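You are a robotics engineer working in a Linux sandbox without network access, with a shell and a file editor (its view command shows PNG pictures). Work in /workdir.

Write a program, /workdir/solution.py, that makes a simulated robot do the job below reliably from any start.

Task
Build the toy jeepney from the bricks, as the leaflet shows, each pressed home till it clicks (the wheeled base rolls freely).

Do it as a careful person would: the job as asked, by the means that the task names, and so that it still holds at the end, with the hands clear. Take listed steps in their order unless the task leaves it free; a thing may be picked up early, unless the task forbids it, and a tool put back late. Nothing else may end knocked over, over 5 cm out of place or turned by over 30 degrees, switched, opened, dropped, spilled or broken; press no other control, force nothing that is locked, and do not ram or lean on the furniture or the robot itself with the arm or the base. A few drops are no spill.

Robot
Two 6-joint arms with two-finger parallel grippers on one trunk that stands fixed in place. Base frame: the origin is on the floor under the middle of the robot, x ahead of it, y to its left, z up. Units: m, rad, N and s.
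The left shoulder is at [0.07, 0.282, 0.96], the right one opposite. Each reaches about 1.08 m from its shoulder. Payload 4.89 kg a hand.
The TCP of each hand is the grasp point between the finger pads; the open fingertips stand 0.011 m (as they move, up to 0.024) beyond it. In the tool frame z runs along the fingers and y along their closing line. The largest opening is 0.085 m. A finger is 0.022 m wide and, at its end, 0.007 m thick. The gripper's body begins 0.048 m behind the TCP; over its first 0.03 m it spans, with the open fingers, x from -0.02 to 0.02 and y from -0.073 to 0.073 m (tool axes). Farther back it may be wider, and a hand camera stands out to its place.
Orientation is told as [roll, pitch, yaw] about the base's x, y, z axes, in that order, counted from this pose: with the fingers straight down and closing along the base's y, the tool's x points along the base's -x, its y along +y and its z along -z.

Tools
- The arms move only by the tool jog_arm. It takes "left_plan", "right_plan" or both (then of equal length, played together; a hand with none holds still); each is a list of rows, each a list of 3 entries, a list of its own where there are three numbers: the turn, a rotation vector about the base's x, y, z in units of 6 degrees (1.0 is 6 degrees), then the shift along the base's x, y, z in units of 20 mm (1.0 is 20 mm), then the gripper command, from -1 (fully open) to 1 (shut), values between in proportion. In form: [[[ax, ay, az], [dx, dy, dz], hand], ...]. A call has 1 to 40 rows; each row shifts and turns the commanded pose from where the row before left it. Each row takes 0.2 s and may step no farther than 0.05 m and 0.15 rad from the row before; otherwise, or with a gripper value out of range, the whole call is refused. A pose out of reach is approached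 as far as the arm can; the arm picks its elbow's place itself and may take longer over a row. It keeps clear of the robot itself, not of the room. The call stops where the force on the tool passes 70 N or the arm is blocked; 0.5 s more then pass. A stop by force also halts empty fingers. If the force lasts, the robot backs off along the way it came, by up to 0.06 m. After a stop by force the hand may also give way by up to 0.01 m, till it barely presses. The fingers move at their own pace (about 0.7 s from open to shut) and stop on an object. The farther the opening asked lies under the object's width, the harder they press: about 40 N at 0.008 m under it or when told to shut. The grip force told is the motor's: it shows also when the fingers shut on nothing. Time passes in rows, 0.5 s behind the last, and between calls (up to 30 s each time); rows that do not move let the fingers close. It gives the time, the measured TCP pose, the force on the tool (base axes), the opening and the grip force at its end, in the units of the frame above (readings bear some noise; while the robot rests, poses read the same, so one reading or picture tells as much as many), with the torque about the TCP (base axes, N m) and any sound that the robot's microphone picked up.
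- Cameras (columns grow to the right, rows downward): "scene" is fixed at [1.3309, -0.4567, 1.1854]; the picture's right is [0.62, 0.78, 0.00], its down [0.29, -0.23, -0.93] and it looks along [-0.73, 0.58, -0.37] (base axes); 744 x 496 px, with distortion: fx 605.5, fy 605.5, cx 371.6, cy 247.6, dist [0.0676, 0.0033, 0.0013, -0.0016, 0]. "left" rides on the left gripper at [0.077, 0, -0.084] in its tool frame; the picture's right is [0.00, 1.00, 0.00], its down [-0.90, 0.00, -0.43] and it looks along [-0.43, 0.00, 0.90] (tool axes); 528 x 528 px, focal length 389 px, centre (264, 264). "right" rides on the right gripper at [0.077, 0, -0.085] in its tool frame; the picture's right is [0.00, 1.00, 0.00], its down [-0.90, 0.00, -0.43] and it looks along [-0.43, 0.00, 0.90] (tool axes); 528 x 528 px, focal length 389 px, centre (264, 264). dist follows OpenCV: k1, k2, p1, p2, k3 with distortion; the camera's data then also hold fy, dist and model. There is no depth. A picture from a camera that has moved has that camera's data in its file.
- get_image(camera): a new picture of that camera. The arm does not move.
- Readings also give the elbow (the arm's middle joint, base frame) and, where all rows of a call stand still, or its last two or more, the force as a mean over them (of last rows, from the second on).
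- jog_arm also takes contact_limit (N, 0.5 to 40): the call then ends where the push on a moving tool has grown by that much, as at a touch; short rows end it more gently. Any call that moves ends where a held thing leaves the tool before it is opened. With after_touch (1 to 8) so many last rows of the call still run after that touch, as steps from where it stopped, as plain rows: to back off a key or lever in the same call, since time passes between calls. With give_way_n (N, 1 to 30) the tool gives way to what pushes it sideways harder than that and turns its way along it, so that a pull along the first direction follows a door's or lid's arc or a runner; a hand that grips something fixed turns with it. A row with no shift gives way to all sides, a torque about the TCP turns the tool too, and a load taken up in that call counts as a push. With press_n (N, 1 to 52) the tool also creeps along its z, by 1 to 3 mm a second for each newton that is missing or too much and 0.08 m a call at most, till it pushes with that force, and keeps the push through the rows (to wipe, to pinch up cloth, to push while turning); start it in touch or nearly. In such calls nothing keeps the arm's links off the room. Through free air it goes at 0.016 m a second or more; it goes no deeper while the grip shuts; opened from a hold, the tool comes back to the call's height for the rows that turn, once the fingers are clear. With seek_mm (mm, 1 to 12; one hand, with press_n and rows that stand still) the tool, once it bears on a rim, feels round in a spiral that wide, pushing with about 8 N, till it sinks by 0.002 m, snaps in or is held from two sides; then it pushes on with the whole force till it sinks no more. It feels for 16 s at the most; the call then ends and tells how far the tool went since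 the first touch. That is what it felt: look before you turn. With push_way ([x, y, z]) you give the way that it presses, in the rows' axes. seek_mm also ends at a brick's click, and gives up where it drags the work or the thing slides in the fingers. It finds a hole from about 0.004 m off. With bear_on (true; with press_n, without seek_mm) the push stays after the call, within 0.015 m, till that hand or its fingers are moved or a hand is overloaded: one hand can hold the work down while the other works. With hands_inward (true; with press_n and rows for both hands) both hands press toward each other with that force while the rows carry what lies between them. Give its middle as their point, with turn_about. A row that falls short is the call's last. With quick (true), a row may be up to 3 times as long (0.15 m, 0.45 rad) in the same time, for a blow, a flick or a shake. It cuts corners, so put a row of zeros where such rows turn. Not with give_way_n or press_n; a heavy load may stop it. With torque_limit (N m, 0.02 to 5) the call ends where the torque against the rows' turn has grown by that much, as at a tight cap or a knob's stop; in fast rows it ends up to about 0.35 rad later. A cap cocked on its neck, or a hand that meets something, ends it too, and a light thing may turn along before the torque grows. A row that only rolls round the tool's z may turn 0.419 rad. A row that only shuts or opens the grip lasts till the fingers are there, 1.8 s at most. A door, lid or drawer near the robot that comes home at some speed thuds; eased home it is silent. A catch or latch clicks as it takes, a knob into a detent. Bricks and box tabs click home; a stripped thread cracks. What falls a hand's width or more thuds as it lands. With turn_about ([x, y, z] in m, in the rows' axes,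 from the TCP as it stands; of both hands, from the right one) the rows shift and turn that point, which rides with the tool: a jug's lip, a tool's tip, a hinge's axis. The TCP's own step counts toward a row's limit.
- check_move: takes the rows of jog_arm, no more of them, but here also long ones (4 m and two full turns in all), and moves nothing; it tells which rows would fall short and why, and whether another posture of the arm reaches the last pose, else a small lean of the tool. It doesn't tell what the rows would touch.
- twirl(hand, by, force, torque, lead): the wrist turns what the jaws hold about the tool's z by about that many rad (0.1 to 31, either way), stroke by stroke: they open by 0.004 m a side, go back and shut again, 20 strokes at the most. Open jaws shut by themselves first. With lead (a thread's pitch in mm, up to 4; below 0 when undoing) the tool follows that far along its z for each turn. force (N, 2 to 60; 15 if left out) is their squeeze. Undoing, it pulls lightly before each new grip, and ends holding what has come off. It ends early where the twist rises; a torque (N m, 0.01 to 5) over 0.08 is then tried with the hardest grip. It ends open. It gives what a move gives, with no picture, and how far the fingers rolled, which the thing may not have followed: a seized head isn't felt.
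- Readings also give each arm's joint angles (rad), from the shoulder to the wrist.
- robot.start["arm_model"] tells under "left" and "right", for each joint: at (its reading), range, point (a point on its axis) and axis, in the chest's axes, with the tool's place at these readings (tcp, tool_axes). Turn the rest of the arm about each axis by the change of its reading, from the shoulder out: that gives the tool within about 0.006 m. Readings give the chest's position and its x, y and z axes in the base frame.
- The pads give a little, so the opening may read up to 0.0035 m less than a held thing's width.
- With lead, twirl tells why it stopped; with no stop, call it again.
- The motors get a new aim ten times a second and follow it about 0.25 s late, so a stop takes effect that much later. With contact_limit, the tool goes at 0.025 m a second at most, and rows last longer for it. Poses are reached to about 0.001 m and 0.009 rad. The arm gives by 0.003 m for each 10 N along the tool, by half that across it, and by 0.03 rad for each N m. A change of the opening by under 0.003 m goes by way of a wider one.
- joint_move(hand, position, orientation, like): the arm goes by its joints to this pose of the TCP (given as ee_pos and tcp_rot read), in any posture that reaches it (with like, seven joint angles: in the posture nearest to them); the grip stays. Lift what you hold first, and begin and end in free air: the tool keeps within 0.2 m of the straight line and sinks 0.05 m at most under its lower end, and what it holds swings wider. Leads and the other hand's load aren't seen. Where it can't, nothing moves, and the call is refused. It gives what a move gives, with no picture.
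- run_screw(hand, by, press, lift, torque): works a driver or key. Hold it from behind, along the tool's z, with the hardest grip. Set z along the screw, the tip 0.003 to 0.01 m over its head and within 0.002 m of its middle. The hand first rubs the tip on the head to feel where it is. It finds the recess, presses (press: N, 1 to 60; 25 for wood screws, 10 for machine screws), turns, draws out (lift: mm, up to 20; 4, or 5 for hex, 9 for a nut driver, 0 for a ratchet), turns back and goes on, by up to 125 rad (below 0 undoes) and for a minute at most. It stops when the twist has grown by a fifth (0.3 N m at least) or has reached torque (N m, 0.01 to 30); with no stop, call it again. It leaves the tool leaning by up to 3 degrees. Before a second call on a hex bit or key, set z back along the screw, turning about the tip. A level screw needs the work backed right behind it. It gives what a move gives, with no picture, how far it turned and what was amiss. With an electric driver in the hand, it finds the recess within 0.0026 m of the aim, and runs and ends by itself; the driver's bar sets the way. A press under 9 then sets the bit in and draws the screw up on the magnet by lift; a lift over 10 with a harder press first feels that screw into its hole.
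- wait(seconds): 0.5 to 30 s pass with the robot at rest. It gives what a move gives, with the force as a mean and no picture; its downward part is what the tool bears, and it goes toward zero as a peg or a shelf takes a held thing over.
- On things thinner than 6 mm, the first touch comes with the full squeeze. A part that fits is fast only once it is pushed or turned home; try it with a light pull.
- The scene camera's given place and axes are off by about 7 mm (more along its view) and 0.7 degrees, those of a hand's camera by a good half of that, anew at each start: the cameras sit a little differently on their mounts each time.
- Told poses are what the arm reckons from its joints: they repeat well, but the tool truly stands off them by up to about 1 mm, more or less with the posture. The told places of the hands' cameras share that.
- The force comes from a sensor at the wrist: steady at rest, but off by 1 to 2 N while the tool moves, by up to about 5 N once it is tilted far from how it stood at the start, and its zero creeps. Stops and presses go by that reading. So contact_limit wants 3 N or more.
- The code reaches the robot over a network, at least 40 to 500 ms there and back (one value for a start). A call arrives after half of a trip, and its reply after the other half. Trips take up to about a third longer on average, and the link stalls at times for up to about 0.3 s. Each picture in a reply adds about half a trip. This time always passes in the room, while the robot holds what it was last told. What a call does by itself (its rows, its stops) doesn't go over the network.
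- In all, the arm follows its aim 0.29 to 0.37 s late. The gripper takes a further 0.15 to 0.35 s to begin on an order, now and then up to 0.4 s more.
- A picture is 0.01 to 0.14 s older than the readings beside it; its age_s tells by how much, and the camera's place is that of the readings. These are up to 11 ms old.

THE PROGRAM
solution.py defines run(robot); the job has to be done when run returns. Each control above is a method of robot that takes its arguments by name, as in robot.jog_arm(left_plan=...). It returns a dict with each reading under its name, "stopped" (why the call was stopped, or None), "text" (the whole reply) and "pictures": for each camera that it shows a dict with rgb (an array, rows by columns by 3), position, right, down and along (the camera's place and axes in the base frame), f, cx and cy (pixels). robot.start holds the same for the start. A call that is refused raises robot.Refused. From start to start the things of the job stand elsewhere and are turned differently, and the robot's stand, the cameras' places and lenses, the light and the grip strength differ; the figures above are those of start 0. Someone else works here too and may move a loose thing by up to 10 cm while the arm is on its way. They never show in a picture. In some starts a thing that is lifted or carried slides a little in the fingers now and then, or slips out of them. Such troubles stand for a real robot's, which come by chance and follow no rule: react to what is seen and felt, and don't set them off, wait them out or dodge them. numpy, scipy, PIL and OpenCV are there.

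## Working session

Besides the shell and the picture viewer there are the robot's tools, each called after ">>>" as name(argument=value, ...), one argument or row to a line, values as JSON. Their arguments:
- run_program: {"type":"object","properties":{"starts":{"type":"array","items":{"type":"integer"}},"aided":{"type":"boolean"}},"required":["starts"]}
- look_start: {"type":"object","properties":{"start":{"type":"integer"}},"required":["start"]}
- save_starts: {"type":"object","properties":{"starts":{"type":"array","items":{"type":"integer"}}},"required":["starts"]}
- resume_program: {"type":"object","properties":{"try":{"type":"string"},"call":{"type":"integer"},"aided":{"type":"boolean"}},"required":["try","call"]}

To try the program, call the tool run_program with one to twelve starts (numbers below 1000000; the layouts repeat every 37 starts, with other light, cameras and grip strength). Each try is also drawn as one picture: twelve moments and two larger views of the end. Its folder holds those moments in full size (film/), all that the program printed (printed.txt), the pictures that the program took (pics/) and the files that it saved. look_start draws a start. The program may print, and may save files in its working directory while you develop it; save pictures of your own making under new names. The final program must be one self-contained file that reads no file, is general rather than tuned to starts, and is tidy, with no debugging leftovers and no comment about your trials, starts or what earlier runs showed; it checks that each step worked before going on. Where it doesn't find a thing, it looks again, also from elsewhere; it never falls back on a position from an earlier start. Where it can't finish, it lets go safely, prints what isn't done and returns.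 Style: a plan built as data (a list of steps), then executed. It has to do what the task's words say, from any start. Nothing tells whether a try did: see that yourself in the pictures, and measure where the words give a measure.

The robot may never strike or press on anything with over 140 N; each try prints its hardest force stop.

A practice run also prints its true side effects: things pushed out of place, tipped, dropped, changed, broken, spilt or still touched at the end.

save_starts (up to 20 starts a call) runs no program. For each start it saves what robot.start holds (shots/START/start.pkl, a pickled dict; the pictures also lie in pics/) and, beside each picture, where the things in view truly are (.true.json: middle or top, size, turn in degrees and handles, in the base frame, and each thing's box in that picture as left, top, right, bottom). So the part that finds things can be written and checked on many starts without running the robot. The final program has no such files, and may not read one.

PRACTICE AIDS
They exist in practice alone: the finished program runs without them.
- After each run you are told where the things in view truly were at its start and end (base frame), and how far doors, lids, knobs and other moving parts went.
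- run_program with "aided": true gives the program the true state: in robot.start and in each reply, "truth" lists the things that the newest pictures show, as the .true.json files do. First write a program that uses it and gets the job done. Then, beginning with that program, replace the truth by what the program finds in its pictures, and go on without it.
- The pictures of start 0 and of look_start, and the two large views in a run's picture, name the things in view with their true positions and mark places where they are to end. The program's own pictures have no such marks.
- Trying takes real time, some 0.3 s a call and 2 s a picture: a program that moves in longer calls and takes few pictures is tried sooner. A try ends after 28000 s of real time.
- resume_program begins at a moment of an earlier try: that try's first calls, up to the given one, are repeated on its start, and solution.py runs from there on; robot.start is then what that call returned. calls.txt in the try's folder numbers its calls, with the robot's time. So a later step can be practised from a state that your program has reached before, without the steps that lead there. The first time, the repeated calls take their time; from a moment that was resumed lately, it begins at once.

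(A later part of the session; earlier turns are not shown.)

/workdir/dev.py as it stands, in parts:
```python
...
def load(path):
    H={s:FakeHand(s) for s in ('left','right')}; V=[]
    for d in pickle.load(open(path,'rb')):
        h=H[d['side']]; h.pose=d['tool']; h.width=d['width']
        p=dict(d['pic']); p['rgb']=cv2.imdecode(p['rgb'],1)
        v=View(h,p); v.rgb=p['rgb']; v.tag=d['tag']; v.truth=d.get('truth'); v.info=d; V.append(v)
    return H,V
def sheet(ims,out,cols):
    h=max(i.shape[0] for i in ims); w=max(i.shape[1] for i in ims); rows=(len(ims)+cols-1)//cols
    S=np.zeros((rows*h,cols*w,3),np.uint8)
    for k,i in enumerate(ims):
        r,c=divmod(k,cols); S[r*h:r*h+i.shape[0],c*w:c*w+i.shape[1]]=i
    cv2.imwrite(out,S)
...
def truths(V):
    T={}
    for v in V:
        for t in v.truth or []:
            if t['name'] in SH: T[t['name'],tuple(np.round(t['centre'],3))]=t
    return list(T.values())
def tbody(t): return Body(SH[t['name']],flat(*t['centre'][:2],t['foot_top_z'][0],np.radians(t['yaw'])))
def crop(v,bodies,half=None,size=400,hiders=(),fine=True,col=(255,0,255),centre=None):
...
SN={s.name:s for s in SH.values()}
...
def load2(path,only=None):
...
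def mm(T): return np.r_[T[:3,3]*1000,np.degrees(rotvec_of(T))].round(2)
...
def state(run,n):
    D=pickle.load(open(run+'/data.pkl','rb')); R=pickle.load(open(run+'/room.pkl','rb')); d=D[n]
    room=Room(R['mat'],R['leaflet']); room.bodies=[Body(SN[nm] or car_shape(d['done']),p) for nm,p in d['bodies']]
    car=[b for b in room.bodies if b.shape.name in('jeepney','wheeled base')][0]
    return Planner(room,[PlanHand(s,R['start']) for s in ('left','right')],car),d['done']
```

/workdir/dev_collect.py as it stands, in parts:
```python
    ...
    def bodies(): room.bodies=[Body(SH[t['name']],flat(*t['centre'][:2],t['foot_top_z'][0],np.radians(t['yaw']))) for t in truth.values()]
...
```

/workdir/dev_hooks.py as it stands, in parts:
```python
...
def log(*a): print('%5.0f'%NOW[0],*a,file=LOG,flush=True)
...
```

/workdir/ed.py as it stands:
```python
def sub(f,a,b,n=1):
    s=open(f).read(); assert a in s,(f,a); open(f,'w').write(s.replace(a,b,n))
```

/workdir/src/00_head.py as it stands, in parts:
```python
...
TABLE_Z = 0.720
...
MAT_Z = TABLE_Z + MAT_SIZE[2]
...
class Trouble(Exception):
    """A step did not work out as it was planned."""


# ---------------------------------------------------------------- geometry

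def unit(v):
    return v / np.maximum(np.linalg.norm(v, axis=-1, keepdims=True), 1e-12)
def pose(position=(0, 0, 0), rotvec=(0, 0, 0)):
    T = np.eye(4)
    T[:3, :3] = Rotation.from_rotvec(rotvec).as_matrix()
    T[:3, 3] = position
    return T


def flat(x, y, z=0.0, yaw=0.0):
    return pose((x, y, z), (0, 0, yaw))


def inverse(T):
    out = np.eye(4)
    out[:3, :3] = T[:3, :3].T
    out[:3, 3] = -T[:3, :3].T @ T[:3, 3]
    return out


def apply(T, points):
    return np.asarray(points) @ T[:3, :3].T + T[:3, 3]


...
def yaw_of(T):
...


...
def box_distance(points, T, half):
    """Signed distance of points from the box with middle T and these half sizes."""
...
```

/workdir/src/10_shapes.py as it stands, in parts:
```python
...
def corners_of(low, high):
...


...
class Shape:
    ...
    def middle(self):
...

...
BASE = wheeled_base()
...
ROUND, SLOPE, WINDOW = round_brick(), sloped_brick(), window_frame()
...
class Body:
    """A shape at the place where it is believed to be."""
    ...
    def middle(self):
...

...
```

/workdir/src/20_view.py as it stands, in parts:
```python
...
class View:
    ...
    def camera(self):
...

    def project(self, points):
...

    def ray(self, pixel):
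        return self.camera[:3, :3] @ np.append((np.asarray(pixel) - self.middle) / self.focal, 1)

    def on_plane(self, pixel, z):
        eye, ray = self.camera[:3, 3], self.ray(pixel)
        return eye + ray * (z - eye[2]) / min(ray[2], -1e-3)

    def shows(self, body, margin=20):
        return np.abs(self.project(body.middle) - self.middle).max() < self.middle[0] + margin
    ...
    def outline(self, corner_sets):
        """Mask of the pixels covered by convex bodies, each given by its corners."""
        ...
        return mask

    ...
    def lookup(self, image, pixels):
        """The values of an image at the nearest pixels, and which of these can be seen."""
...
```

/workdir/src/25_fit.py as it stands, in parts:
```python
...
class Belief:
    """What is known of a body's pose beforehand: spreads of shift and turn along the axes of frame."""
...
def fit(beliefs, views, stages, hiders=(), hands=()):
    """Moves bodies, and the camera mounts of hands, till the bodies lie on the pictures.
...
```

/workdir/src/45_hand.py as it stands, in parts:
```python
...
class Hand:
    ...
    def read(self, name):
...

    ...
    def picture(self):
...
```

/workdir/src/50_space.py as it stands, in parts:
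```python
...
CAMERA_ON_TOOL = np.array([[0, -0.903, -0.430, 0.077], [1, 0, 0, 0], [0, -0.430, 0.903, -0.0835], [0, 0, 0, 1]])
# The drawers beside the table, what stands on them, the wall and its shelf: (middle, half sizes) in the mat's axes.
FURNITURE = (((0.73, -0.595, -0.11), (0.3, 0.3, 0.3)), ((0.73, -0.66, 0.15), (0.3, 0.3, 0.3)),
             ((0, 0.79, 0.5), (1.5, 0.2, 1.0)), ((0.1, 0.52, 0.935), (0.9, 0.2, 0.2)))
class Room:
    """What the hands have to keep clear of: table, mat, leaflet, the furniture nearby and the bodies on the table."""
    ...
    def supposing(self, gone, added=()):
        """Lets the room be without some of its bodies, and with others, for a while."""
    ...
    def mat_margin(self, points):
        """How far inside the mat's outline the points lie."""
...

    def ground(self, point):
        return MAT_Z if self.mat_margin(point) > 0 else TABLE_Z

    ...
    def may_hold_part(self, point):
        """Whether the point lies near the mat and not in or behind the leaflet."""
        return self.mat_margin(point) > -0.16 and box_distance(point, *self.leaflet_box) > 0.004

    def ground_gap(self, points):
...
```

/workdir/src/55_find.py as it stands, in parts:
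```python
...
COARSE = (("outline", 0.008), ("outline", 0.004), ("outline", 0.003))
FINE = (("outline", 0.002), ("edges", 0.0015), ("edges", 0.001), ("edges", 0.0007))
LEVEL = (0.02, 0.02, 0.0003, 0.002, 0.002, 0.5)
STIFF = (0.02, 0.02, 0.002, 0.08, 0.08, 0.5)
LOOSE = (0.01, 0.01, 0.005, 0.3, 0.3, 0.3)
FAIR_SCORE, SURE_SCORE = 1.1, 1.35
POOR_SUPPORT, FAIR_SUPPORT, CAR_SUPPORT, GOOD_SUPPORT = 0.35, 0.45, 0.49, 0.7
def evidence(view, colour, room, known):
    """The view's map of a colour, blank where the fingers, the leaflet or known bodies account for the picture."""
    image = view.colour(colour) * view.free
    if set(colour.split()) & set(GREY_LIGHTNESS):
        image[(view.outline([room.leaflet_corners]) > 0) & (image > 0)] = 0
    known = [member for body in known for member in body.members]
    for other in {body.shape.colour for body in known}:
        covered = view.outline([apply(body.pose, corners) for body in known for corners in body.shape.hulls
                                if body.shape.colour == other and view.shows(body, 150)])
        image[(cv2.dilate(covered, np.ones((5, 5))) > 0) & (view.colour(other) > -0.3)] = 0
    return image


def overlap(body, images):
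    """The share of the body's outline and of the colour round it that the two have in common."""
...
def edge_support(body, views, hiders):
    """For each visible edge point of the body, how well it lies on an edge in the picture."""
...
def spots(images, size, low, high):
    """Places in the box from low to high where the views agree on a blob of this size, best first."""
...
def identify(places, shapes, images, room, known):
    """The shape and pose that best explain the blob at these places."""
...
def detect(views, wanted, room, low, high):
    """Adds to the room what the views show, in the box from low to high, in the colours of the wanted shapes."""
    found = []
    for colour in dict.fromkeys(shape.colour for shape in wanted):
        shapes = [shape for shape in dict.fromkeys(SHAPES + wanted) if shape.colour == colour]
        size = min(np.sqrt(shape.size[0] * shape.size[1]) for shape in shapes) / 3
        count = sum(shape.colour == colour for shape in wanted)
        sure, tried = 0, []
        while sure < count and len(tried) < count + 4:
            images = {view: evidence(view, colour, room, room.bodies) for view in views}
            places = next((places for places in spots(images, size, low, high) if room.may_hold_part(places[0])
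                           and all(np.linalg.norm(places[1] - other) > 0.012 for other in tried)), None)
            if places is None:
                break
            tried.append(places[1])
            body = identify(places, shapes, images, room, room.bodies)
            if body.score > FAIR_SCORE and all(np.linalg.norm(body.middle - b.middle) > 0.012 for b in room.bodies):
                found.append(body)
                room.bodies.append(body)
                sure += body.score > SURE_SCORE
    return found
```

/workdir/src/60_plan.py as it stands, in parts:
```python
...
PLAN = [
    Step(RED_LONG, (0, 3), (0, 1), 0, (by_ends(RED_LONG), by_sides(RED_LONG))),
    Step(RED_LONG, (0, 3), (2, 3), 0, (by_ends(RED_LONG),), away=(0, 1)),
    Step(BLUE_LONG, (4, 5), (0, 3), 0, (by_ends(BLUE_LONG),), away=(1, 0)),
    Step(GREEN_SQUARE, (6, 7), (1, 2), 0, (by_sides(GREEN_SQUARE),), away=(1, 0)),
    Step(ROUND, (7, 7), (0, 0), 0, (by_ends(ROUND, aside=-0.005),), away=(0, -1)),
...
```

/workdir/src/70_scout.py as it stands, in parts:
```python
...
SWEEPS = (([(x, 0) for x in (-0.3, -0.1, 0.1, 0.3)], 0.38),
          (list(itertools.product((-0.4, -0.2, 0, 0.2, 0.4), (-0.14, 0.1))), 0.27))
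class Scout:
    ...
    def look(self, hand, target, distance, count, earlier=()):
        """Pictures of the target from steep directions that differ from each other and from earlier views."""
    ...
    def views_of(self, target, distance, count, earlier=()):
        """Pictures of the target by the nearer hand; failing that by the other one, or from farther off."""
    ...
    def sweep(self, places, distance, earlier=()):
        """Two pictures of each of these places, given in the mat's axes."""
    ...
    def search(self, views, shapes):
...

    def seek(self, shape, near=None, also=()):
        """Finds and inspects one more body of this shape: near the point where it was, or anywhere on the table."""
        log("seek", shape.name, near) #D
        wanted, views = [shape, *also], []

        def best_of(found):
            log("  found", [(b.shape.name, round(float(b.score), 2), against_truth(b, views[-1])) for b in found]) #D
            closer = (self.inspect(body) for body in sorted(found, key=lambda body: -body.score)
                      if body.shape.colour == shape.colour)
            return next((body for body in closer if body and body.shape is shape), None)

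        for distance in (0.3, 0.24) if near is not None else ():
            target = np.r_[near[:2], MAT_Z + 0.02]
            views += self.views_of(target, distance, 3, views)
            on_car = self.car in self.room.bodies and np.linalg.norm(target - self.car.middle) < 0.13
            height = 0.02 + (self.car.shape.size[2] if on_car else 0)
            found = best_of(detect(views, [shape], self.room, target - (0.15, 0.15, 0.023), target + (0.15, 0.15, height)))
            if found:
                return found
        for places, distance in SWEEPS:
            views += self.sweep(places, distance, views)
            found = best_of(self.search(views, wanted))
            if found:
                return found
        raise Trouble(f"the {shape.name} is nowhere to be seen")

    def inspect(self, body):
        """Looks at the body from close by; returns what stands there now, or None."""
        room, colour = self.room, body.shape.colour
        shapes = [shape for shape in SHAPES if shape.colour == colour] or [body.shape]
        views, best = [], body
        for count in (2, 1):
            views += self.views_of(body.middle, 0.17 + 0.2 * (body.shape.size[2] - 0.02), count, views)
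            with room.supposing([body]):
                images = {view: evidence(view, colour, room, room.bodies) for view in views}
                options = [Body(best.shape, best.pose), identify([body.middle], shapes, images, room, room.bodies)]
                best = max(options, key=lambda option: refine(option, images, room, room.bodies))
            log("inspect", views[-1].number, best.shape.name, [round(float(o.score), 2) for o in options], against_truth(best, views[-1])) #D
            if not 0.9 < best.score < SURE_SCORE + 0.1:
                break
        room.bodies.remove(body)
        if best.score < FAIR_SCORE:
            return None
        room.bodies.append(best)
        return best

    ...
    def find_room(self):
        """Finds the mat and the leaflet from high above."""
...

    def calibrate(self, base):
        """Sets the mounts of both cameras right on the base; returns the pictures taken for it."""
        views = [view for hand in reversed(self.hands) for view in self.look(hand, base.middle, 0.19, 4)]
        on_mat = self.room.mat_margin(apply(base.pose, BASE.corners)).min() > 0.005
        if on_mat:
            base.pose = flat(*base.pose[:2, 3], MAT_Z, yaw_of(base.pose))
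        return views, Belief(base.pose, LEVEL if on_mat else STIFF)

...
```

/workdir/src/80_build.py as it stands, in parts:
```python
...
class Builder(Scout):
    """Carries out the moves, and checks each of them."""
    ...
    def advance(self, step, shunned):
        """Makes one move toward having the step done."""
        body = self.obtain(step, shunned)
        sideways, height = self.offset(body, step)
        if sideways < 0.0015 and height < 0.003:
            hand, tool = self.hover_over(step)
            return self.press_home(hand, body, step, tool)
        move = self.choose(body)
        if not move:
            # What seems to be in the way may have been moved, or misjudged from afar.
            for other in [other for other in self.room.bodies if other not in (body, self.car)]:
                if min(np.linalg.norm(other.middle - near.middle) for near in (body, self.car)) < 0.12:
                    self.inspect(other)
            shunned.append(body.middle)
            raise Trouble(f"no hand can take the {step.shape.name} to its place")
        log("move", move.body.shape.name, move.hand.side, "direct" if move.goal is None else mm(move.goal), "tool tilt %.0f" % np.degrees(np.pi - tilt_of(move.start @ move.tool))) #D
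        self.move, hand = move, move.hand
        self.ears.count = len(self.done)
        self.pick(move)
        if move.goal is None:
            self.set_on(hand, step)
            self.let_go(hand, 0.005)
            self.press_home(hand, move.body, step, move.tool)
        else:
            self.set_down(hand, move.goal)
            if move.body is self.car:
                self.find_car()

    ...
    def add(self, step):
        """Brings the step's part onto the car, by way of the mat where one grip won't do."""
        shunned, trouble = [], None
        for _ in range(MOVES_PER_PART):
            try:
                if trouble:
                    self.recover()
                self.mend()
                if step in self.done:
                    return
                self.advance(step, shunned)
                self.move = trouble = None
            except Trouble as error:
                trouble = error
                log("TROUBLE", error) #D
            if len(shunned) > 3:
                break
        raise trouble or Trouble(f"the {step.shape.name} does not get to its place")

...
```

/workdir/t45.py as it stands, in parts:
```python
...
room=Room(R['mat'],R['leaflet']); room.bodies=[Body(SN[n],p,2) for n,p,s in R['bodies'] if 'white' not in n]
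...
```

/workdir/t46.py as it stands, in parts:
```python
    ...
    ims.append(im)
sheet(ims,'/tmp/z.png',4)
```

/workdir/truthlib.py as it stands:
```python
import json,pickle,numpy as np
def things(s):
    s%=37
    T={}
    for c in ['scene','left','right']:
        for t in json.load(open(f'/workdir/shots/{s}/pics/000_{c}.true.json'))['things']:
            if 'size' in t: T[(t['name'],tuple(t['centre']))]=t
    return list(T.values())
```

```bash
cd /workdir && grep -n "on_plane\|\.ray(" src/*.py; python3 - <<'E'
from ed import sub
sub('src/20_view.py','''    def ray(self, pixel):
        return self.camera[:3, :3] @ np.append((np.asarray(pixel) - self.middle) / self.focal, 1)

    def on_plane(self, pixel, z):
        eye, ray = self.camera[:3, 3], self.ray(pixel)
        return eye + ray * (z - eye[2]) / min(ray[2], -1e-3)

''','''    def on_level(self, z):
        """For each pixel, the point where its line of sight comes down to this height."""
        rows, columns = np.indices(self.log.shape[:2])
        rays = np.dstack([columns - self.middle[0], rows - self.middle[1], np.full(rows.shape, self.focal)])
        eye, rays = self.camera[:3, 3], rays @ self.camera[:3, :3].T
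        return eye + rays * (z - eye[2]) / np.minimum(rays[..., 2:], -1e-3)

''')
sub('src/50_space.py','''    def ground(self, point):''','''    def table_margin(self, points):
        """How far inside the two edges of the table that the mat lies at the points are."""
        return (apply(inverse(self.mat), points)[..., :2] - TABLE_CORNER).min(axis=-1)

    def backdrop(self, view):
        """Mask of the pixels that show the leaflet or lie beyond the table, where much is white or grey."""
        if "beyond" not in view.maps:
            view.maps["beyond"] = self.table_margin(view.on_level(TABLE_Z)) < 0.003
        return view.maps["beyond"] | (view.outline([self.leaflet_corners]) > 0)

    def ground(self, point):''')
sub('src/50_space.py','''        """Whether the point lies near the mat and not in or behind the leaflet."""
        return self.mat_margin(point) > -0.16 and box_distance(point, *self.leaflet_box) > 0.004
''','''        """Whether the point lies near the mat, over the table and not in or behind the leaflet."""
        return (self.mat_margin(point) > -0.16 and self.table_margin(point) > -0.02
                and box_distance(point, *self.leaflet_box) > 0.004)
''')
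sub('src/50_space.py','''# The drawers beside the table, what stands on them, the wall and its shelf: (middle, half sizes) in the mat's axes.
''','''# In the mat's axes: the table's corner; and as (middle, half sizes) the drawers, what is on them, wall and shelf.
TABLE_CORNER = (-0.40, -0.193)
''')
sub('src/55_find.py','''        image[(view.outline([room.leaflet_corners]) > 0) & (image > 0)] = 0''','''        image[room.backdrop(view) & (image > 0)] = 0''')
sub('src/55_find.py','''blank where the fingers, the leaflet or known bodies account for the picture.''','''blank where the fingers, the backdrop or known bodies account for the picture.''')
E
python3 t45.py runs/026_start16; (python3 t44.py runs/025_start{3,1,12,13,14} runs/026_start{16,18,24} > /tmp/a.txt 2>&1 & python3 t44.py runs/022_start* runs/026_start{26,29} > /tmp/b.txt 2>&1; wait); cat /tmp/a.txt /tmp/b.txt | cut -c1-170
```

```text
src/20_view.py:30:    def on_plane(self, pixel, z):
src/20_view.py:31:        eye, ray = self.camera[:3, 3], self.ray(pixel)
try [-0.17   0.084  0.038] [0.549 0.182 0.758] [0.549 0.183 0.749] 1.64
try [ 0.049 -0.16   0.038] [ 0.767 -0.063  0.758] [ 0.767 -0.059  0.749] 1.45
try [-0.303 -0.152  0.038] [ 0.415 -0.054  0.758] [ 0.418 -0.054  0.746] 0.84
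try [ 0.256 -0.01   0.038] [0.974 0.087 0.758] [0.989 0.068 0.748] 0.33
runs/025_start3 13 min 1.55 before 15 1.14
   MISSING white one-by-four window frame [0.312, -0.057, 0.741] 0
runs/025_start1 14 min 1.39 before 14 1.13
    BAD white window frame [0.862, -0.108, 0.75] e [-0.5  0.5 -4.3] dyaw 0.4 tilt 180/0 score 1.40
runs/025_start12 14 min 1.46 before 14 1.25
runs/025_start13 14 min 1.42 before 14 1.43
runs/025_start14 14 min 1.44 before 14 1.44
runs/026_start16 13 min 1.45 before 13 1.11
    BAD white window frame [0.767, -0.06, 0.75] e [-0.2  1.1 -3.4] dyaw -0.1 tilt 180/0 score 1.45
   MISSING white one-by-four window frame [0.417, -0.051, 0.75] 0
runs/026_start18 13 min 1.13 before 15 1.11
   MISSING white one-by-four window frame [0.998, 0.034, 0.75] 0
    BAD white window frame [0.423, -0.057, 0.75] e [ 0.6  0.5 -4.3] dyaw 0.5 tilt 3/0 score 1.22
    BAD yellow two-by-six plate [0.364, 0.124, 0.725] e [ 3.2 -9.6  0.6] dyaw -0.2 tilt 0/0 score 1.13
runs/026_start24 14 min 1.35 before 16 1.11
runs/022_start0 13 min 1.56 before 14 1.35
   MISSING white one-by-four window frame [0.397, 0.0, 0.75] 0
runs/022_start17 14 min 1.53 before 14 1.47
runs/022_start22 14 min 1.30 before 14 1.20
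    BAD yellow two-by-six plate [0.365, 0.16, 0.734] e [ 7.1  5.4 -0.1] dyaw 0.2 tilt 2/0 score 1.30
runs/022_start27 14 min 1.42 before 14 1.34
    BAD white window frame [0.533, 0.296, 0.732] e [ 1.3 -4.6 -0.4] dyaw -0.4 tilt 78/104 score 1.60
runs/022_start28 14 min 1.56 before 14 1.47
runs/022_start34 14 min 1.42 before 14 1.32
runs/026_start26 14 min 1.55 before 14 1.32
runs/026_start29 14 min 1.48 before 14 1.48
```

```bash
cd /workdir && cat > t48.py <<'E'
from dev import *
import dev
ims=[]
for run,xy in (('026_start16',(.417,-.051)),('025_start3',(.312,-.057)),('022_start0',(.397,0)),('026_start18',(.998,.034))):
    run='runs/'+run
    H,V=load2(run,only=list(range(12))); V=V[:12]; R=pickle.load(open(run+'/room.pkl','rb'))
    room=Room(R['mat'],R['leaflet']); room.bodies=[Body(SN[n],p,2) for n,p,s in R['bodies'] if 'white' not in n]
    t=min((t for t in truths(V) if 'window' in t['name']),key=lambda t:np.linalg.norm(np.subtract(t['centre'][:2],xy))); tb=tbody(t)
    images={v:evidence(v,'white',room,room.bodies) for v in V}
    c=apply(room.mat, corners_of((-0.5, -0.32, 0.006), (0.5, 0.3, 0.04)))
    S=[p for p in spots(images,0.0105,c.min(0),c.max(0)) if room.may_hold_part(p[0])][:6]
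    print(run,'spots',[p[0].round(3).tolist() for p in S])
    p=min(S,key=lambda p:np.linalg.norm(p[0][:2]-xy)); b=identify(p,[WINDOW],images,room,room.bodies)
    near=dict(sorted(((v,i) for v,i in images.items() if v.lookup(v.free,v.project(p[0]))[1]),key=lambda it:np.linalg.norm(it[0].camera[:3,3]-p[0]))[:4])
    print('  found',mm(b.pose),'%.2f'%b.score,'overlap %.2f'%overlap(b,near),'true overlap %.2f support %.2f'%(overlap(tb,near),edge_support(tb,near,room.bodies).mean()))
    for v,e in near.items():
        ims.append(crop(v,[b],size=220,centre=tb.middle)); rgb=v.rgb; v.rgb=np.dstack([np.clip(-e,0,1),np.clip(e,0,1),(e==0)*.6])*255; ims.append(crop(v,[b],size=220,centre=tb.middle,col=(255,255,255))); v.rgb=rgb
sheet(ims,'/tmp/z.png',8)
E
python3 t48.py; cat src/25_fit.py
```

```text
runs/026_start16 spots [[0.549, 0.182, 0.758], [0.767, -0.063, 0.758], [0.415, -0.054, 0.758], [0.974, 0.087, 0.758]]
  found [418.41 -48.71 727.7   15.51  -1.9   12.12] 0.84 overlap 0.50 true overlap 0.70 support 0.68
runs/025_start3 spots [[0.875, 0.075, 0.758], [0.446, 0.123, 0.758], [0.312, -0.058, 0.758], [0.612, 0.078, 0.758], [0.74, 0.049, 0.75]]
  found [311.29 -57.27 762.33 108.6  143.54   0.01] 1.07 overlap 0.54 true overlap 0.52 support 0.61
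runs/022_start0 spots [[0.913, 0.185, 0.758], [0.397, -0.004, 0.758], [0.422, 0.296, 0.742], [0.615, 0.097, 0.758], [0.701, 0.261, 0.758]]
  found [398.11   0.42 725.11  18.21  -3.43  33.99] 0.82 overlap 0.54 true overlap 0.79 support 0.63
runs/026_start18 spots [[0.475, 0.071, 0.758], [1.003, 0.033, 0.758], [0.427, -0.058, 0.742], [0.762, 0.122, 0.758], [0.751, 0.135, 0.758]]
  found [1003.86   31.87  728.93    0.     -0.     76.86] 0.95 overlap 0.64 true overlap 0.84 support 0.57
# ---------------------------------------------------------------- fitting shapes to pictures

MOUNT_SPREADS = np.array([0.005, 0.005, 0.005, 0.01, 0.01, 0.01])


def hidden_by(planes, points, eye):
    """Which points have one of the convex solids between them and eye."""
    hidden = np.zeros(len(points), bool)
    at_eye = planes[..., :3] @ eye + planes[..., 3] + 0.0002
    for faces, far in zip(planes, at_eye):
        near = points @ faces[:, :3].T + faces[:, 3] + 0.0002
        crossing = near / np.where(near == far, 1e-12, near - far)
        enter = np.where(near > 0, np.where(far < 0, crossing, 2), 0).max(axis=1)
        leave = np.where((near <= 0) & (far > 0), crossing, 1).min(axis=1)
        hidden |= enter < leave
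    return hidden


class Sighting:
    """The edge points of a body that one view shows, and where the picture has them."""

    def __init__(self, body, view, hiders=(), fine=True):
        self.body, self.view = body, view
        eye = apply(inverse(body.pose), view.camera[:3, 3])
        points, tangents, is_fine = body.shape.edges_from(eye)
        self.scale = view.focal / np.linalg.norm(eye - body.shape.middle)
        world = apply(body.pose, points)
        pixels = view.project(world)
        keep = view.lookup(view.free, pixels)[1] | view.between_fingers(world)
        keep &= (pixels.min(axis=1) > 3) & (pixels.max(axis=1) < len(view.free) - 4)
        if not fine:
            keep &= ~is_fine
        keep[keep] = ~hidden_by(body.shape.planes, points[keep], eye)
        for other in hiders:
            if keep.any() and view.may_hide(other, body):
                local = inverse(other.pose)
                keep[keep] = ~hidden_by(other.shape.planes, apply(local, world[keep]),
                                        apply(local, view.camera[:3, 3]))
        self.points, self.tangents, self.fine = points[keep], tangents[keep], is_fine[keep]

    def place(self):
        world = apply(self.body.pose, self.points)
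        self.pixels = self.view.project(world)
        along = unit(self.view.project(world + 1e-4 * self.tangents @ self.body.pose[:3, :3].T) - self.pixels)
        self.normals = np.c_[along[:, 1], -along[:, 0]]

    def keep(self, which):
        self.points, self.tangents, self.fine = self.points[which], self.tangents[which], self.fine[which]
        self.place()

    def profile(self, image, offsets):
        """The image across each edge point, averaged a little along the edge."""
        along = np.c_[-self.normals[:, 1], self.normals[:, 0]]
        where = self.pixels[:, None] + offsets[:, None] * self.normals[:, None]
        return sum(cv2.remap(image, (where + k * along[:, None]).astype(np.float32), None, cv2.INTER_LINEAR,
                             borderMode=cv2.BORDER_REPLICATE) for k in (-1, 0, 1)) / 3

    def pick(self, response, offsets, reach):
        """Takes the best peak of each row as the place of that edge point."""
        peak = np.zeros_like(response, bool)
        peak[:, 1:-1] = (response[:, 1:-1] >= response[:, :-2]) & (response[:, 1:-1] > response[:, 2:])
        merit = peak * response * np.exp(-0.5 * (offsets / reach) ** 2)
        best, row = np.clip(merit.argmax(axis=1), 1, len(offsets) - 2), np.arange(len(response))
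        left, top, right = (response[row, best + k] for k in (-1, 0, 1))
        shift = np.clip(0.5 * (left - right) / np.minimum(left - 2 * top + right, -1e-9), -1, 1)
        self.offsets = offsets[best] + shift * (offsets[1] - offsets[0])
        self.targets = self.pixels + self.offsets[:, None] * self.normals
        self.weights = np.where(merit.max(axis=1) > 0, np.clip(top, 0, 1), 0)

    def match_outline(self, reach):
        """Matches the body's outline with the border of its colour."""
        self.place()
        if len(self.points):
            mask = self.view.outline([apply(self.body.pose, corners) for corners in self.body.shape.hulls])
            before, after = self.profile(mask.astype(np.float32), np.array([-2.0, 2.0])).T
            on_outline = np.abs(before - after) > 0.6
            self.keep(on_outline)
            self.normals *= np.sign(before - after)[on_outline, None]
        if not len(self.points):
            return False
        width = int(np.clip(0.003 * self.scale, 3, 8))
        offsets = np.arange(-round(1.5 * reach) - width, round(1.5 * reach) + width + 1.0)
        colour = self.profile(self.view.colour(self.body.shape.colour), offsets)
        step = ndimage.correlate1d(colour, np.r_[np.ones(width), 0, -np.ones(width)] / (2 * width), axis=1)
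        self.pick(step[:, width:-width], offsets[width:-width], reach)
        return True

    def match_edges(self, reach):
        """Matches each edge point with the nearest strong change of colour."""
        self.place()
        if not len(self.points):
            return False
        offsets = np.arange(-np.ceil(2 * reach) - 1, np.ceil(2 * reach) + 1.1, 0.5)
        colours = self.profile(self.view.smooth, offsets)
        change = np.linalg.norm(colours[:, 2:] - colours[:, :-2], axis=2)
        contrast = change / (0.12 * np.linalg.norm(colours, axis=2).mean(axis=1, keepdims=True) + 6)
        self.pick(contrast, offsets[1:-1], reach)
        return True

    def equations(self, tolerance):
        """Weighted misfits in pixels, and their slopes for a move of the body and of the camera."""
        camera, world = self.view.camera, apply(self.body.pose, self.points)
        local = apply(inverse(camera), world)
        misfit = np.sum((self.targets - self.view.project(world)) * self.normals, axis=1)
        slope = np.c_[self.normals, -np.sum(self.normals * local[:, :2], axis=1) / local[:, 2]]
        slope *= self.view.focal / local[:, 2:]
        outer = slope @ camera[:3, :3].T
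        weight = np.sqrt(self.weights / (1 + (misfit / tolerance) ** 2) ** 2)[:, None] / (3 * tolerance)
        return (weight[:, 0] * misfit, weight * np.c_[outer, np.cross(world - self.body.middle, outer)],
                -weight * np.c_[slope, np.cross(local, slope)])


@dataclass
class Belief:
    """What is known of a body's pose beforehand: spreads of shift and turn along the axes of frame."""
    pose: np.ndarray
    spreads: tuple
    frame: np.ndarray = field(default_factory=lambda: np.eye(4))

    def equations(self, body):
        axes = np.kron(np.eye(2), self.frame[:3, :3].T) / np.array(self.spreads)[:, None]
        gap = np.r_[apply(self.pose, body.shape.middle) - body.middle, rotvec_of(self.pose @ inverse(body.pose))]
        return axes @ gap, axes


def nudge(body, twist):
    middle = body.middle
    body.pose = turned(body.pose, twist[3:])
    body.pose = shifted(body.pose, middle + twist[:3] - body.middle)


def fit(beliefs, views, stages, hiders=(), hands=()):
    """Moves bodies, and the camera mounts of hands, till the bodies lie on the pictures.

    beliefs maps each body to its Belief; a stage is ("outline" or "edges", reach in metres).
    """
    slot = {thing: np.arange(6) + 6 * k for k, thing in enumerate([*beliefs, *hands])}
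    for how, reach in stages:
        sightings = []
        for body, view in itertools.product(beliefs, views):
            if view.shows(body):
                seen = Sighting(body, view, hiders, fine=how == "edges" and view.is_close(body))
                pixels = max(reach * seen.scale, 1.0)
                if seen.match_outline(pixels) if how == "outline" else seen.match_edges(pixels):
                    sightings.append((seen, pixels))
        for share in (0.8, 0.5, 0.35):
            terms = [(slot[body], *belief.equations(body)) for body, belief in beliefs.items()]
            terms += [(slot[hand], -np.r_[hand.mount[:3, 3], rotvec_of(hand.mount)] / MOUNT_SPREADS,
                       np.diag(1 / MOUNT_SPREADS)) for hand in hands]
            for seen, pixels in sightings:
                misfit, by_body, by_mount = seen.equations(share * pixels)
                if seen.view.hand in hands:
                    terms.append((np.r_[slot[seen.body], slot[seen.view.hand]], misfit, np.c_[by_body, by_mount]))
                else:
                    terms.append((slot[seen.body], misfit, by_body))
            stiffness, pull = np.zeros((6 * len(slot),) * 2), np.zeros(6 * len(slot))
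            for where, misfit, slopes in terms:
                stiffness[np.ix_(where, where)] += slopes.T @ slopes
                pull[where] += slopes.T @ misfit
            step = np.linalg.solve(stiffness, pull)
            for body in beliefs:
                nudge(body, step[slot[body]])
            for hand in hands:
                hand.mount = hand.mount @ pose(*step[slot[hand]].reshape(2, 3))
```

View /tmp/z.png

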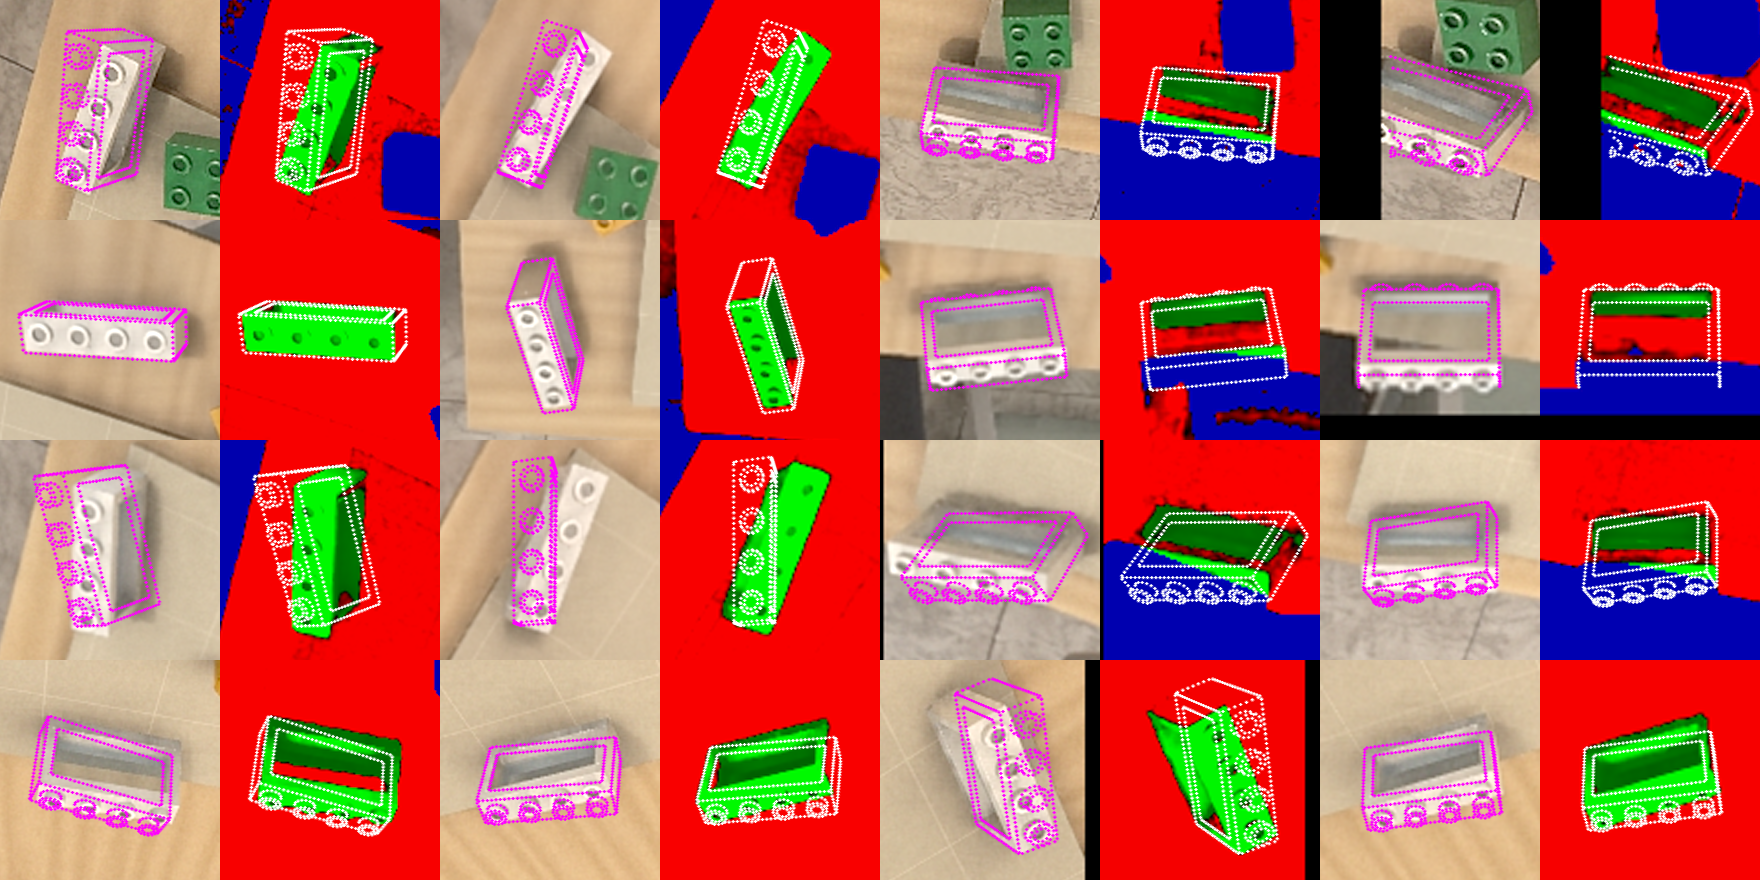

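```bash
cd /workdir && python3 - <<'E'
from ed import sub
sub('src/55_find.py','FAIR_SCORE, SURE_SCORE = 1.1, 1.35','WEAK_SCORE, FAIR_SCORE, SURE_SCORE = 0.7, 1.1, 1.35')
sub('src/55_find.py','if body.score > FAIR_SCORE and all(','if body.score > WEAK_SCORE and all(')
sub('src/00_head.py','''    """A step did not work out as it was planned."""
''','''    """A step did not work out as it was planned."""


class DeadEnd(Trouble):
    """Trouble that trying again seldom cures."""
''')
s=open('src/70_scout.py').read()
a=s.index('    def seek(self'); b=s.index('    def inspect(self')
s=s[:a]+'''    def confirm(self, found, shape=None):
        """Inspects the found bodies that are in doubt or of this shape; returns one of the shape that is there."""
        log("  found", [(b.shape.name, round(float(b.score), 2), b.middle.round(3).tolist()) for b in found if b.score < SURE_SCORE or b.shape is shape]) #D
        closer = [self.inspect(body) for body in sorted(found, key=lambda body: -body.score)
                  if body.score < SURE_SCORE or shape and body.shape.colour == shape.colour]
        return next((body for body in closer if body and body.shape is shape), None)

    def seek(self, shape, near=None, also=()):
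        """Finds and inspects one more body of this shape: near the point where it was, or anywhere on the table."""
        log("seek", shape.name, near) #D
        views = []
        for distance in (0.3, 0.24) if near is not None else ():
            target = np.r_[near[:2], MAT_Z + 0.02]
            views += self.views_of(target, distance, 3, views)
            on_car = self.car in self.room.bodies and np.linalg.norm(target - self.car.middle) < 0.13
            low, high = target - (0.15, 0.15, 0.023), target + (0.15, 0.15, 0.02 + on_car * self.car.shape.size[2])
            body = self.confirm(detect(views, [shape], self.room, low, high), shape)
            if body:
                return body
        for places, distance in SWEEPS:
            views += self.sweep(places, distance, views)
            body = self.confirm(self.search(views, also if shape in also else [shape, *also]), shape)
            if body:
                return body
        raise DeadEnd(f"the {shape.name} is nowhere to be seen")

'''+s[b:]
s=s.replace('''            with room.supposing([body]):
                images''','''            with room.supposing([other for other in room.bodies if other is body or other.score < FAIR_SCORE]):
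                images''')
a=s.index('    def calibrate(self')
s=s[:a]+'''    def calibrate(self, base, far):
        """Sets the mounts of both cameras right on the base; returns the pictures taken, or none if they disagree."""
        views = [view for hand in reversed(self.hands) for view in self.look(hand, base.middle, 0.19, 4)]
        on_mat = self.room.mat_margin(apply(base.pose, BASE.corners)).min() > 0.005
        if on_mat:
            base.pose = flat(*base.pose[:2, 3], MAT_Z, yaw_of(base.pose))
        fit({base: Belief(base.pose, LEVEL if on_mat else STIFF)}, views + far, COARSE + 2 * FINE, (), self.hands)
        log("calibrated", [round(edge_support(base, [v], []).mean(), 2).item() for v in views]) #D
        if all(edge_support(base, [view], []).mean() > FAIR_SUPPORT for view in views):
            return views
        for hand in self.hands:
            hand.mount = np.eye(4)
        return []

    def survey(self):
        """Finds the base, sets the cameras right on it, and then finds the other parts."""
        views = self.find_room()
        room = self.room
        for places, distance in 2 * SWEEPS:
            views += self.sweep(places, distance)
            room.bodies = sorted(self.search(views, [BASE]), key=lambda body: body.score)[-1:]
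            close = room.bodies and self.calibrate(room.bodies[0], views)
            if close:
                break
            views, room.bodies = [], []
        else:
            raise DeadEnd(f"the {BASE.name} is nowhere to be seen")
        self.car = room.bodies[0]
        self.car.score = SURE_SCORE
        for hand in self.hands:
            hand.doubt = 0.002
        found = self.search(views, [step.shape for step in PLAN])
        fit({body: Belief(body.pose, LEVEL if np.abs(body.pose[2, :3]).max() > 0.9999 else STIFF)
             for body in room.bodies if body.score >= SURE_SCORE}, close + views, FINE, room.bodies, self.hands)
        self.confirm(found)


'''
open('src/70_scout.py','w').write(s)
sub('src/80_build.py','''            raise Trouble(f"no hand can take''','''            raise DeadEnd(f"no hand can take''')
sub('src/80_build.py','''        shunned, trouble = [], None
''','''        shunned, trouble, dead_ends = [], None, 0
''')
sub('src/80_build.py','''                trouble = error
                log("TROUBLE", error) #D
            if len(shunned) > 3:
                break''','''                trouble, dead_ends = error, dead_ends + isinstance(error, DeadEnd)
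                log("TROUBLE", error) #D
            if dead_ends > 3:
                break''')
E
printf '\n\n' >> src/25_fit.py
cat > dev_stop.py <<'E'
_add2=Builder.add
def _add3(self,step):
    if len(self.done)>0: raise KeyError('stop here')
    _add2(self,step)
Builder.add=_add3
E
./build.sh dev dev_stop.py; python3 -c "import solution"
```

```text
2169 solution.py
```

>>> run_program(
  starts=[53,16],
  aided=true,
)

```text
start 53: the program ran to its end; ended at 235 s after 101 calls; force stops 0; side effects: jeepney on the floor; picture: runs/028_start53/film.png
truly, at the start (base frame, m): dark grey wheeled base middle [0.688, 0.178, 0.747], turned 13.0 degrees; red two-by-four brick middle [0.877, -0.016, 0.741], turned 143.0 degrees; red two-by-four brick middle [0.813, 0.193, 0.741], turned 156.0 degrees; blue two-by-four brick middle [0.997, 0.069, 0.741], turned 160.0 degrees; green two-by-two brick middle [0.43, -0.006, 0.741], turned 17.0 degrees; yellow round brick middle [0.741, 0.079, 0.741], turned 112.0 degrees; yellow round brick middle [0.897, 0.16, 0.741], turned -148.0 degrees; green two-by-two sloped brick middle [0.509, 0.057, 0.741], turned -62.0 degrees; white one-by-four window frame middle [0.767, -0.06, 0.75], turned 37.0 degrees; white one-by-four window frame middle [0.417, -0.051, 0.75], turned 177.0 degrees; white one-by-four window frame middle [0.549, 0.183, 0.75], turned 91.0 degrees; yellow two-by-six building plate middle [0.447, 0.226, 0.734], turned 67.0 degrees; yellow two-by-six building plate middle [0.368, 0.104, 0.725], turned 108.0 degrees; orange two-by-two brick middle [0.625, 0.019, 0.741], turned -12.0 degrees; red one-by-two brick middle [0.636, 0.082, 0.741], turned -46.0 degrees; jeepney leaflet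 middle [0.735, 0.399, 0.853], turned 0.0 degrees
truly, at the end (base frame, m): dark grey wheeled base middle [0.691, 0.178, 0.747], turned 13.0 degrees; red two-by-four brick middle [0.877, -0.016, 0.741], turned 143.0 degrees; red two-by-four brick middle [0.663, 0.156, 0.773], turned 13.0 degrees; blue two-by-four brick middle [0.997, 0.069, 0.741], turned 160.0 degrees; green two-by-two brick middle [0.43, -0.006, 0.741], turned 17.0 degrees; yellow round brick middle [0.741, 0.079, 0.741], turned 112.0 degrees; yellow round brick middle [0.897, 0.16, 0.741], turned -148.0 degrees; green two-by-two sloped brick middle [0.509, 0.057, 0.741], turned -62.0 degrees; white one-by-four window frame middle [1.146, 0.123, 0.008], turned -74.0 degrees; white one-by-four window frame middle [0.417, -0.051, 0.75], turned 178.0 degrees; white one-by-four window frame middle [0.549, 0.183, 0.75], turned 91.0 degrees; yellow two-by-six building plate middle [0.447, 0.226, 0.734], turned 67.0 degrees; yellow two-by-six building plate middle [0.368, 0.104, 0.725], turned 108.0 degrees; orange two-by-two brick middle [0.625, 0.019, 0.741], turned -12.0 degrees; red one-by-two brick middle [0.636, 0.082, 0.741], turned -46.0 degrees
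truly, parts that move: toy wheel turns from 0 (shut) to 360 (open) degrees: -0 at the start, -1.1 to 14.5 on the way, 10.6 at the end
run
    try: _run(robot)
         ~~~~^^^^^^^
  File "solution.py", line 2118, in run
    builder.add(step)
    ~~~~~~~~~~~^^^^^^
  File "solution.py", line 2167, in _add3
    if len(self.done)>0: raise KeyError('stop here')
                         ^^^^^^^^^^^^^^^^^^^^^^^^^^^
KeyError: 'stop here'

done 1 cpu 47

start 16: the program ran to its end; ended at 202 s after 93 calls; force stops 0; side effects: jeepney on the floor; picture: runs/028_start16/film.png
truly, at the start (base frame, m): dark grey wheeled base middle [0.688, 0.178, 0.747], turned 13.0 degrees; red two-by-four brick middle [0.877, -0.016, 0.741], turned 143.0 degrees; red two-by-four brick middle [0.813, 0.193, 0.741], turned 156.0 degrees; blue two-by-four brick middle [0.997, 0.069, 0.741], turned 160.0 degrees; green two-by-two brick middle [0.43, -0.006, 0.741], turned 17.0 degrees; yellow round brick middle [0.741, 0.079, 0.741], turned 112.0 degrees; yellow round brick middle [0.897, 0.16, 0.741], turned -148.0 degrees; green two-by-two sloped brick middle [0.509, 0.057, 0.741], turned -62.0 degrees; white one-by-four window frame middle [0.767, -0.06, 0.75], turned 37.0 degrees; white one-by-four window frame middle [0.417, -0.051, 0.75], turned 178.0 degrees; white one-by-four window frame middle [0.549, 0.183, 0.75], turned 91.0 degrees; yellow two-by-six building plate middle [0.447, 0.226, 0.734], turned 67.0 degrees; yellow two-by-six building plate middle [0.368, 0.104, 0.725], turned 108.0 degrees; orange two-by-two brick middle [0.625, 0.019, 0.741], turned -12.0 degrees; red one-by-two brick middle [0.636, 0.082, 0.741], turned -46.0 degrees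; jeepney leaflet middle [0.735, 0.399, 0.853], turned 0.0 degrees
truly, at the end (base frame, m): dark grey wheeled base middle [0.691, 0.179, 0.747], turned 13.0 degrees; red two-by-four brick middle [0.877, -0.016, 0.741], turned 143.0 degrees; red two-by-four brick middle [0.664, 0.156, 0.773], turned 13.0 degrees; blue two-by-four brick middle [0.997, 0.069, 0.741], turned 160.0 degrees; green two-by-two brick middle [0.43, -0.006, 0.741], turned 17.0 degrees; yellow round brick middle [0.741, 0.079, 0.741], turned 112.0 degrees; yellow round brick middle [0.897, 0.16, 0.741], turned -148.0 degrees; green two-by-two sloped brick middle [0.509, 0.057, 0.741], turned -62.0 degrees; white one-by-four window frame middle [0.598, -0.197, 0.008], turned -162.0 degrees; white one-by-four window frame middle [0.417, -0.051, 0.75], turned 178.0 degrees; white one-by-four window frame middle [0.549, 0.183, 0.75], turned 91.0 degrees; yellow two-by-six building plate middle [0.447, 0.226, 0.734], turned 67.0 degrees; yellow two-by-six building plate middle [0.368, 0.104, 0.725], turned 108.0 degrees; orange two-by-two brick middle [0.625, 0.019, 0.741], turned -12.0 degrees; red one-by-two brick middle [0.636, 0.082, 0.741], turned -46.0 degrees
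truly, parts that move: toy wheel turns from 0 (shut) to 360 (open) degrees: -0 at the start, -0 to 20 on the way, 14.1 at the end
run
    try: _run(robot)
         ~~~~^^^^^^^
  File "solution.py", line 2118, in run
    builder.add(step)
    ~~~~~~~~~~~^^^^^^
  File "solution.py", line 2167, in _add3
    if len(self.done)>0: raise KeyError('stop here')
                         ^^^^^^^^^^^^^^^^^^^^^^^^^^^
KeyError: 'stop here'

done 1 cpu 43
```

```bash
cd /workdir && for s in 53 16; do head -14 runs/028_start$s/log.txt | cut -c1-190; done; grep -c . runs/028_start53/calls.txt
```

```text
   96 calibrated [0.45, 0.49, 0.64, 0.75, 0.79, 0.77, 0.79, 0.62]
   96   found [('white window frame', 0.97, [0.768, -0.063, 0.744]), ('white window frame', 0.9, [0.418, -0.055, 0.751])]
  138 inspect 21 white window frame [0.74, 1.22] err [-3.1  1.1 -5.2] tilt 0
  146 inspect 22 white window frame [1.06, 1.37] err [-0.8 -0.5 -2.4] tilt 0
  155 inspect 24 white window frame [0.8, 1.36] err [-0.4  0.3  2.7] tilt 0
  160 inspect 25 white window frame [1.3, 1.3] err [-0.  -0.   3.3] tilt 0
  160 survey 15 bodies; min score 1.30 [array([ 0.6, -0.1, -3.8,  0.1,  0.2, -0.3]), array([-0.2,  2. ,  5.9, -0.3, -0.1,  0.1])]
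  160 STEP 0 red two-by-four brick
  177 inspect 27 red two-by-four brick [1.74, 1.74] err [ 0.8  0.4 -0.3] tilt 0
  177   offset [157.3   2.9 -32.2   0.1   0.  143.6] side 172.9 high -32.2
  177 move red two-by-four brick left direct tool tilt 0
  180    track 28 brick 0.88 [ 0.1 -0.1  0.  -0.   0.   0. ] 
  184   down [-0.2  0.2  0.2  0.2 -0.1  0. ]
  186     > heard: thud w 63.6
   93 calibrated [0.79, 0.81, 0.78, 0.83, 0.81, 0.83, 0.81, 0.85]
   93   found [('white window frame', 0.79, [0.418, -0.055, 0.745])]
  133 inspect 21 white window frame [0.69, 1.54] err [0.3 0.2 0.7] tilt 0
  133 survey 15 bodies; min score 1.35 [array([-0.9, -2.2, -7.5,  0. ,  0.3, -0.3]), array([ 1.3,  1.9, -4.6, -0.1,  0. ,  0.2])]
  133 STEP 0 red two-by-four brick
  146 inspect 23 red two-by-four brick [1.84, 1.84] err [ 0.2  0.6 -0.1] tilt 0
  146   offset [157.4   3.  -32.1   0.   -0.  143.7] side 172.9 high -32.1
  146 move red two-by-four brick left direct tool tilt 0
  149    track 24 brick 0.92 [ 0.3 -0.2 -0.  -0.   0.  -0.1] 
  153   down [-0.  -0.8  0.3 -0.  -0.3  0. ]
  155     > heard: thud w 63.7
  155   width 63.7 of 63.5 28.3
  156    track 25 brick 0.83 [0.  0.2 0.  0.3 0.1 0.1] 
  162    track 26 brick 0.79 [ 0.   0.1  0.  -0.   0.   0. ] 
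101
```

```bash
cd /workdir && cat t18.py | head -40; cat > t49.py <<'E'
from dev import *
run=sys.argv[1]; N=list(map(int,sys.argv[2:]))
H,V=load2(run,only=N); R=pickle.load(open(run+'/room.pkl','rb'))
B=[Body(SN[n],p) for n,p,s in R['bodies']]
ims=[]
for n in N:
    v=V[n]; b=min(B,key=lambda b:np.linalg.norm(v.project(b.middle)-[264,220])); ims.append(crop(v,[b],size=440,hiders=B)); print(n,v.hand.side,b.shape.name,'%.2f'%edge_support(b,[v],B).mean())
sheet(ims,'/tmp/z.png',4)
E
python3 t49.py runs/028_start53 12 13 14 15 16 19 20 21 22 23 24 25
```

```text
__name__='x'; exec(open('t16.py').read())
mats=pickle.load(open('mats.pkl','rb')); mats[27]=flat(.7867,.0644,TABLE_Z,-.783); mats[25]=flat(.66,.05,TABLE_Z,0)
def layout(s):
    mat=mats[s]; T=things(s); L=[t for t in T if 'leaf' in t['name']]
    lf=flat(*L[0]['centre'][:2],TABLE_Z,np.radians(L[0]['yaw']))@flat(0,-.096) if L else mat@flat(.02,.185)
    room=Room(mat,lf); B=[]
    for t in T:
        if t['name'] in SH:
            b=tbody(t)
            if t['tilt']>60: b.pose=b.pose@pose(rotvec=(np.pi/2,0,0))
            b.pose=shifted(b.pose,np.r_[t['centre'][:2]-b.middle[:2],0]); c=apply(b.pose,b.shape.corners)
            b.pose[2,3]+=(MAT_Z if room.mat_margin(c).max()>-.002 else TABLE_Z)-c[:,2].min(); B.append(b)
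    return mat,lf,B
if len(sys.argv)>1:
  for s in [int(a) for a in sys.argv[1:]]:
    mat,lf,B=layout(s); print(s,simulate(planner_for(s,mat,lf,B)),flush=True)
12 right wheeled base 0.41
13 right wheeled base 0.44
14 right wheeled base 0.71
15 right wheeled base 0.75
16 left wheeled base 0.79
19 left wheeled base 0.64
20 right white window frame 0.49
21 right white window frame 0.60
22 right white window frame 0.53
23 right white window frame 0.50
24 right white window frame 0.56
25 right white window frame 0.53
```

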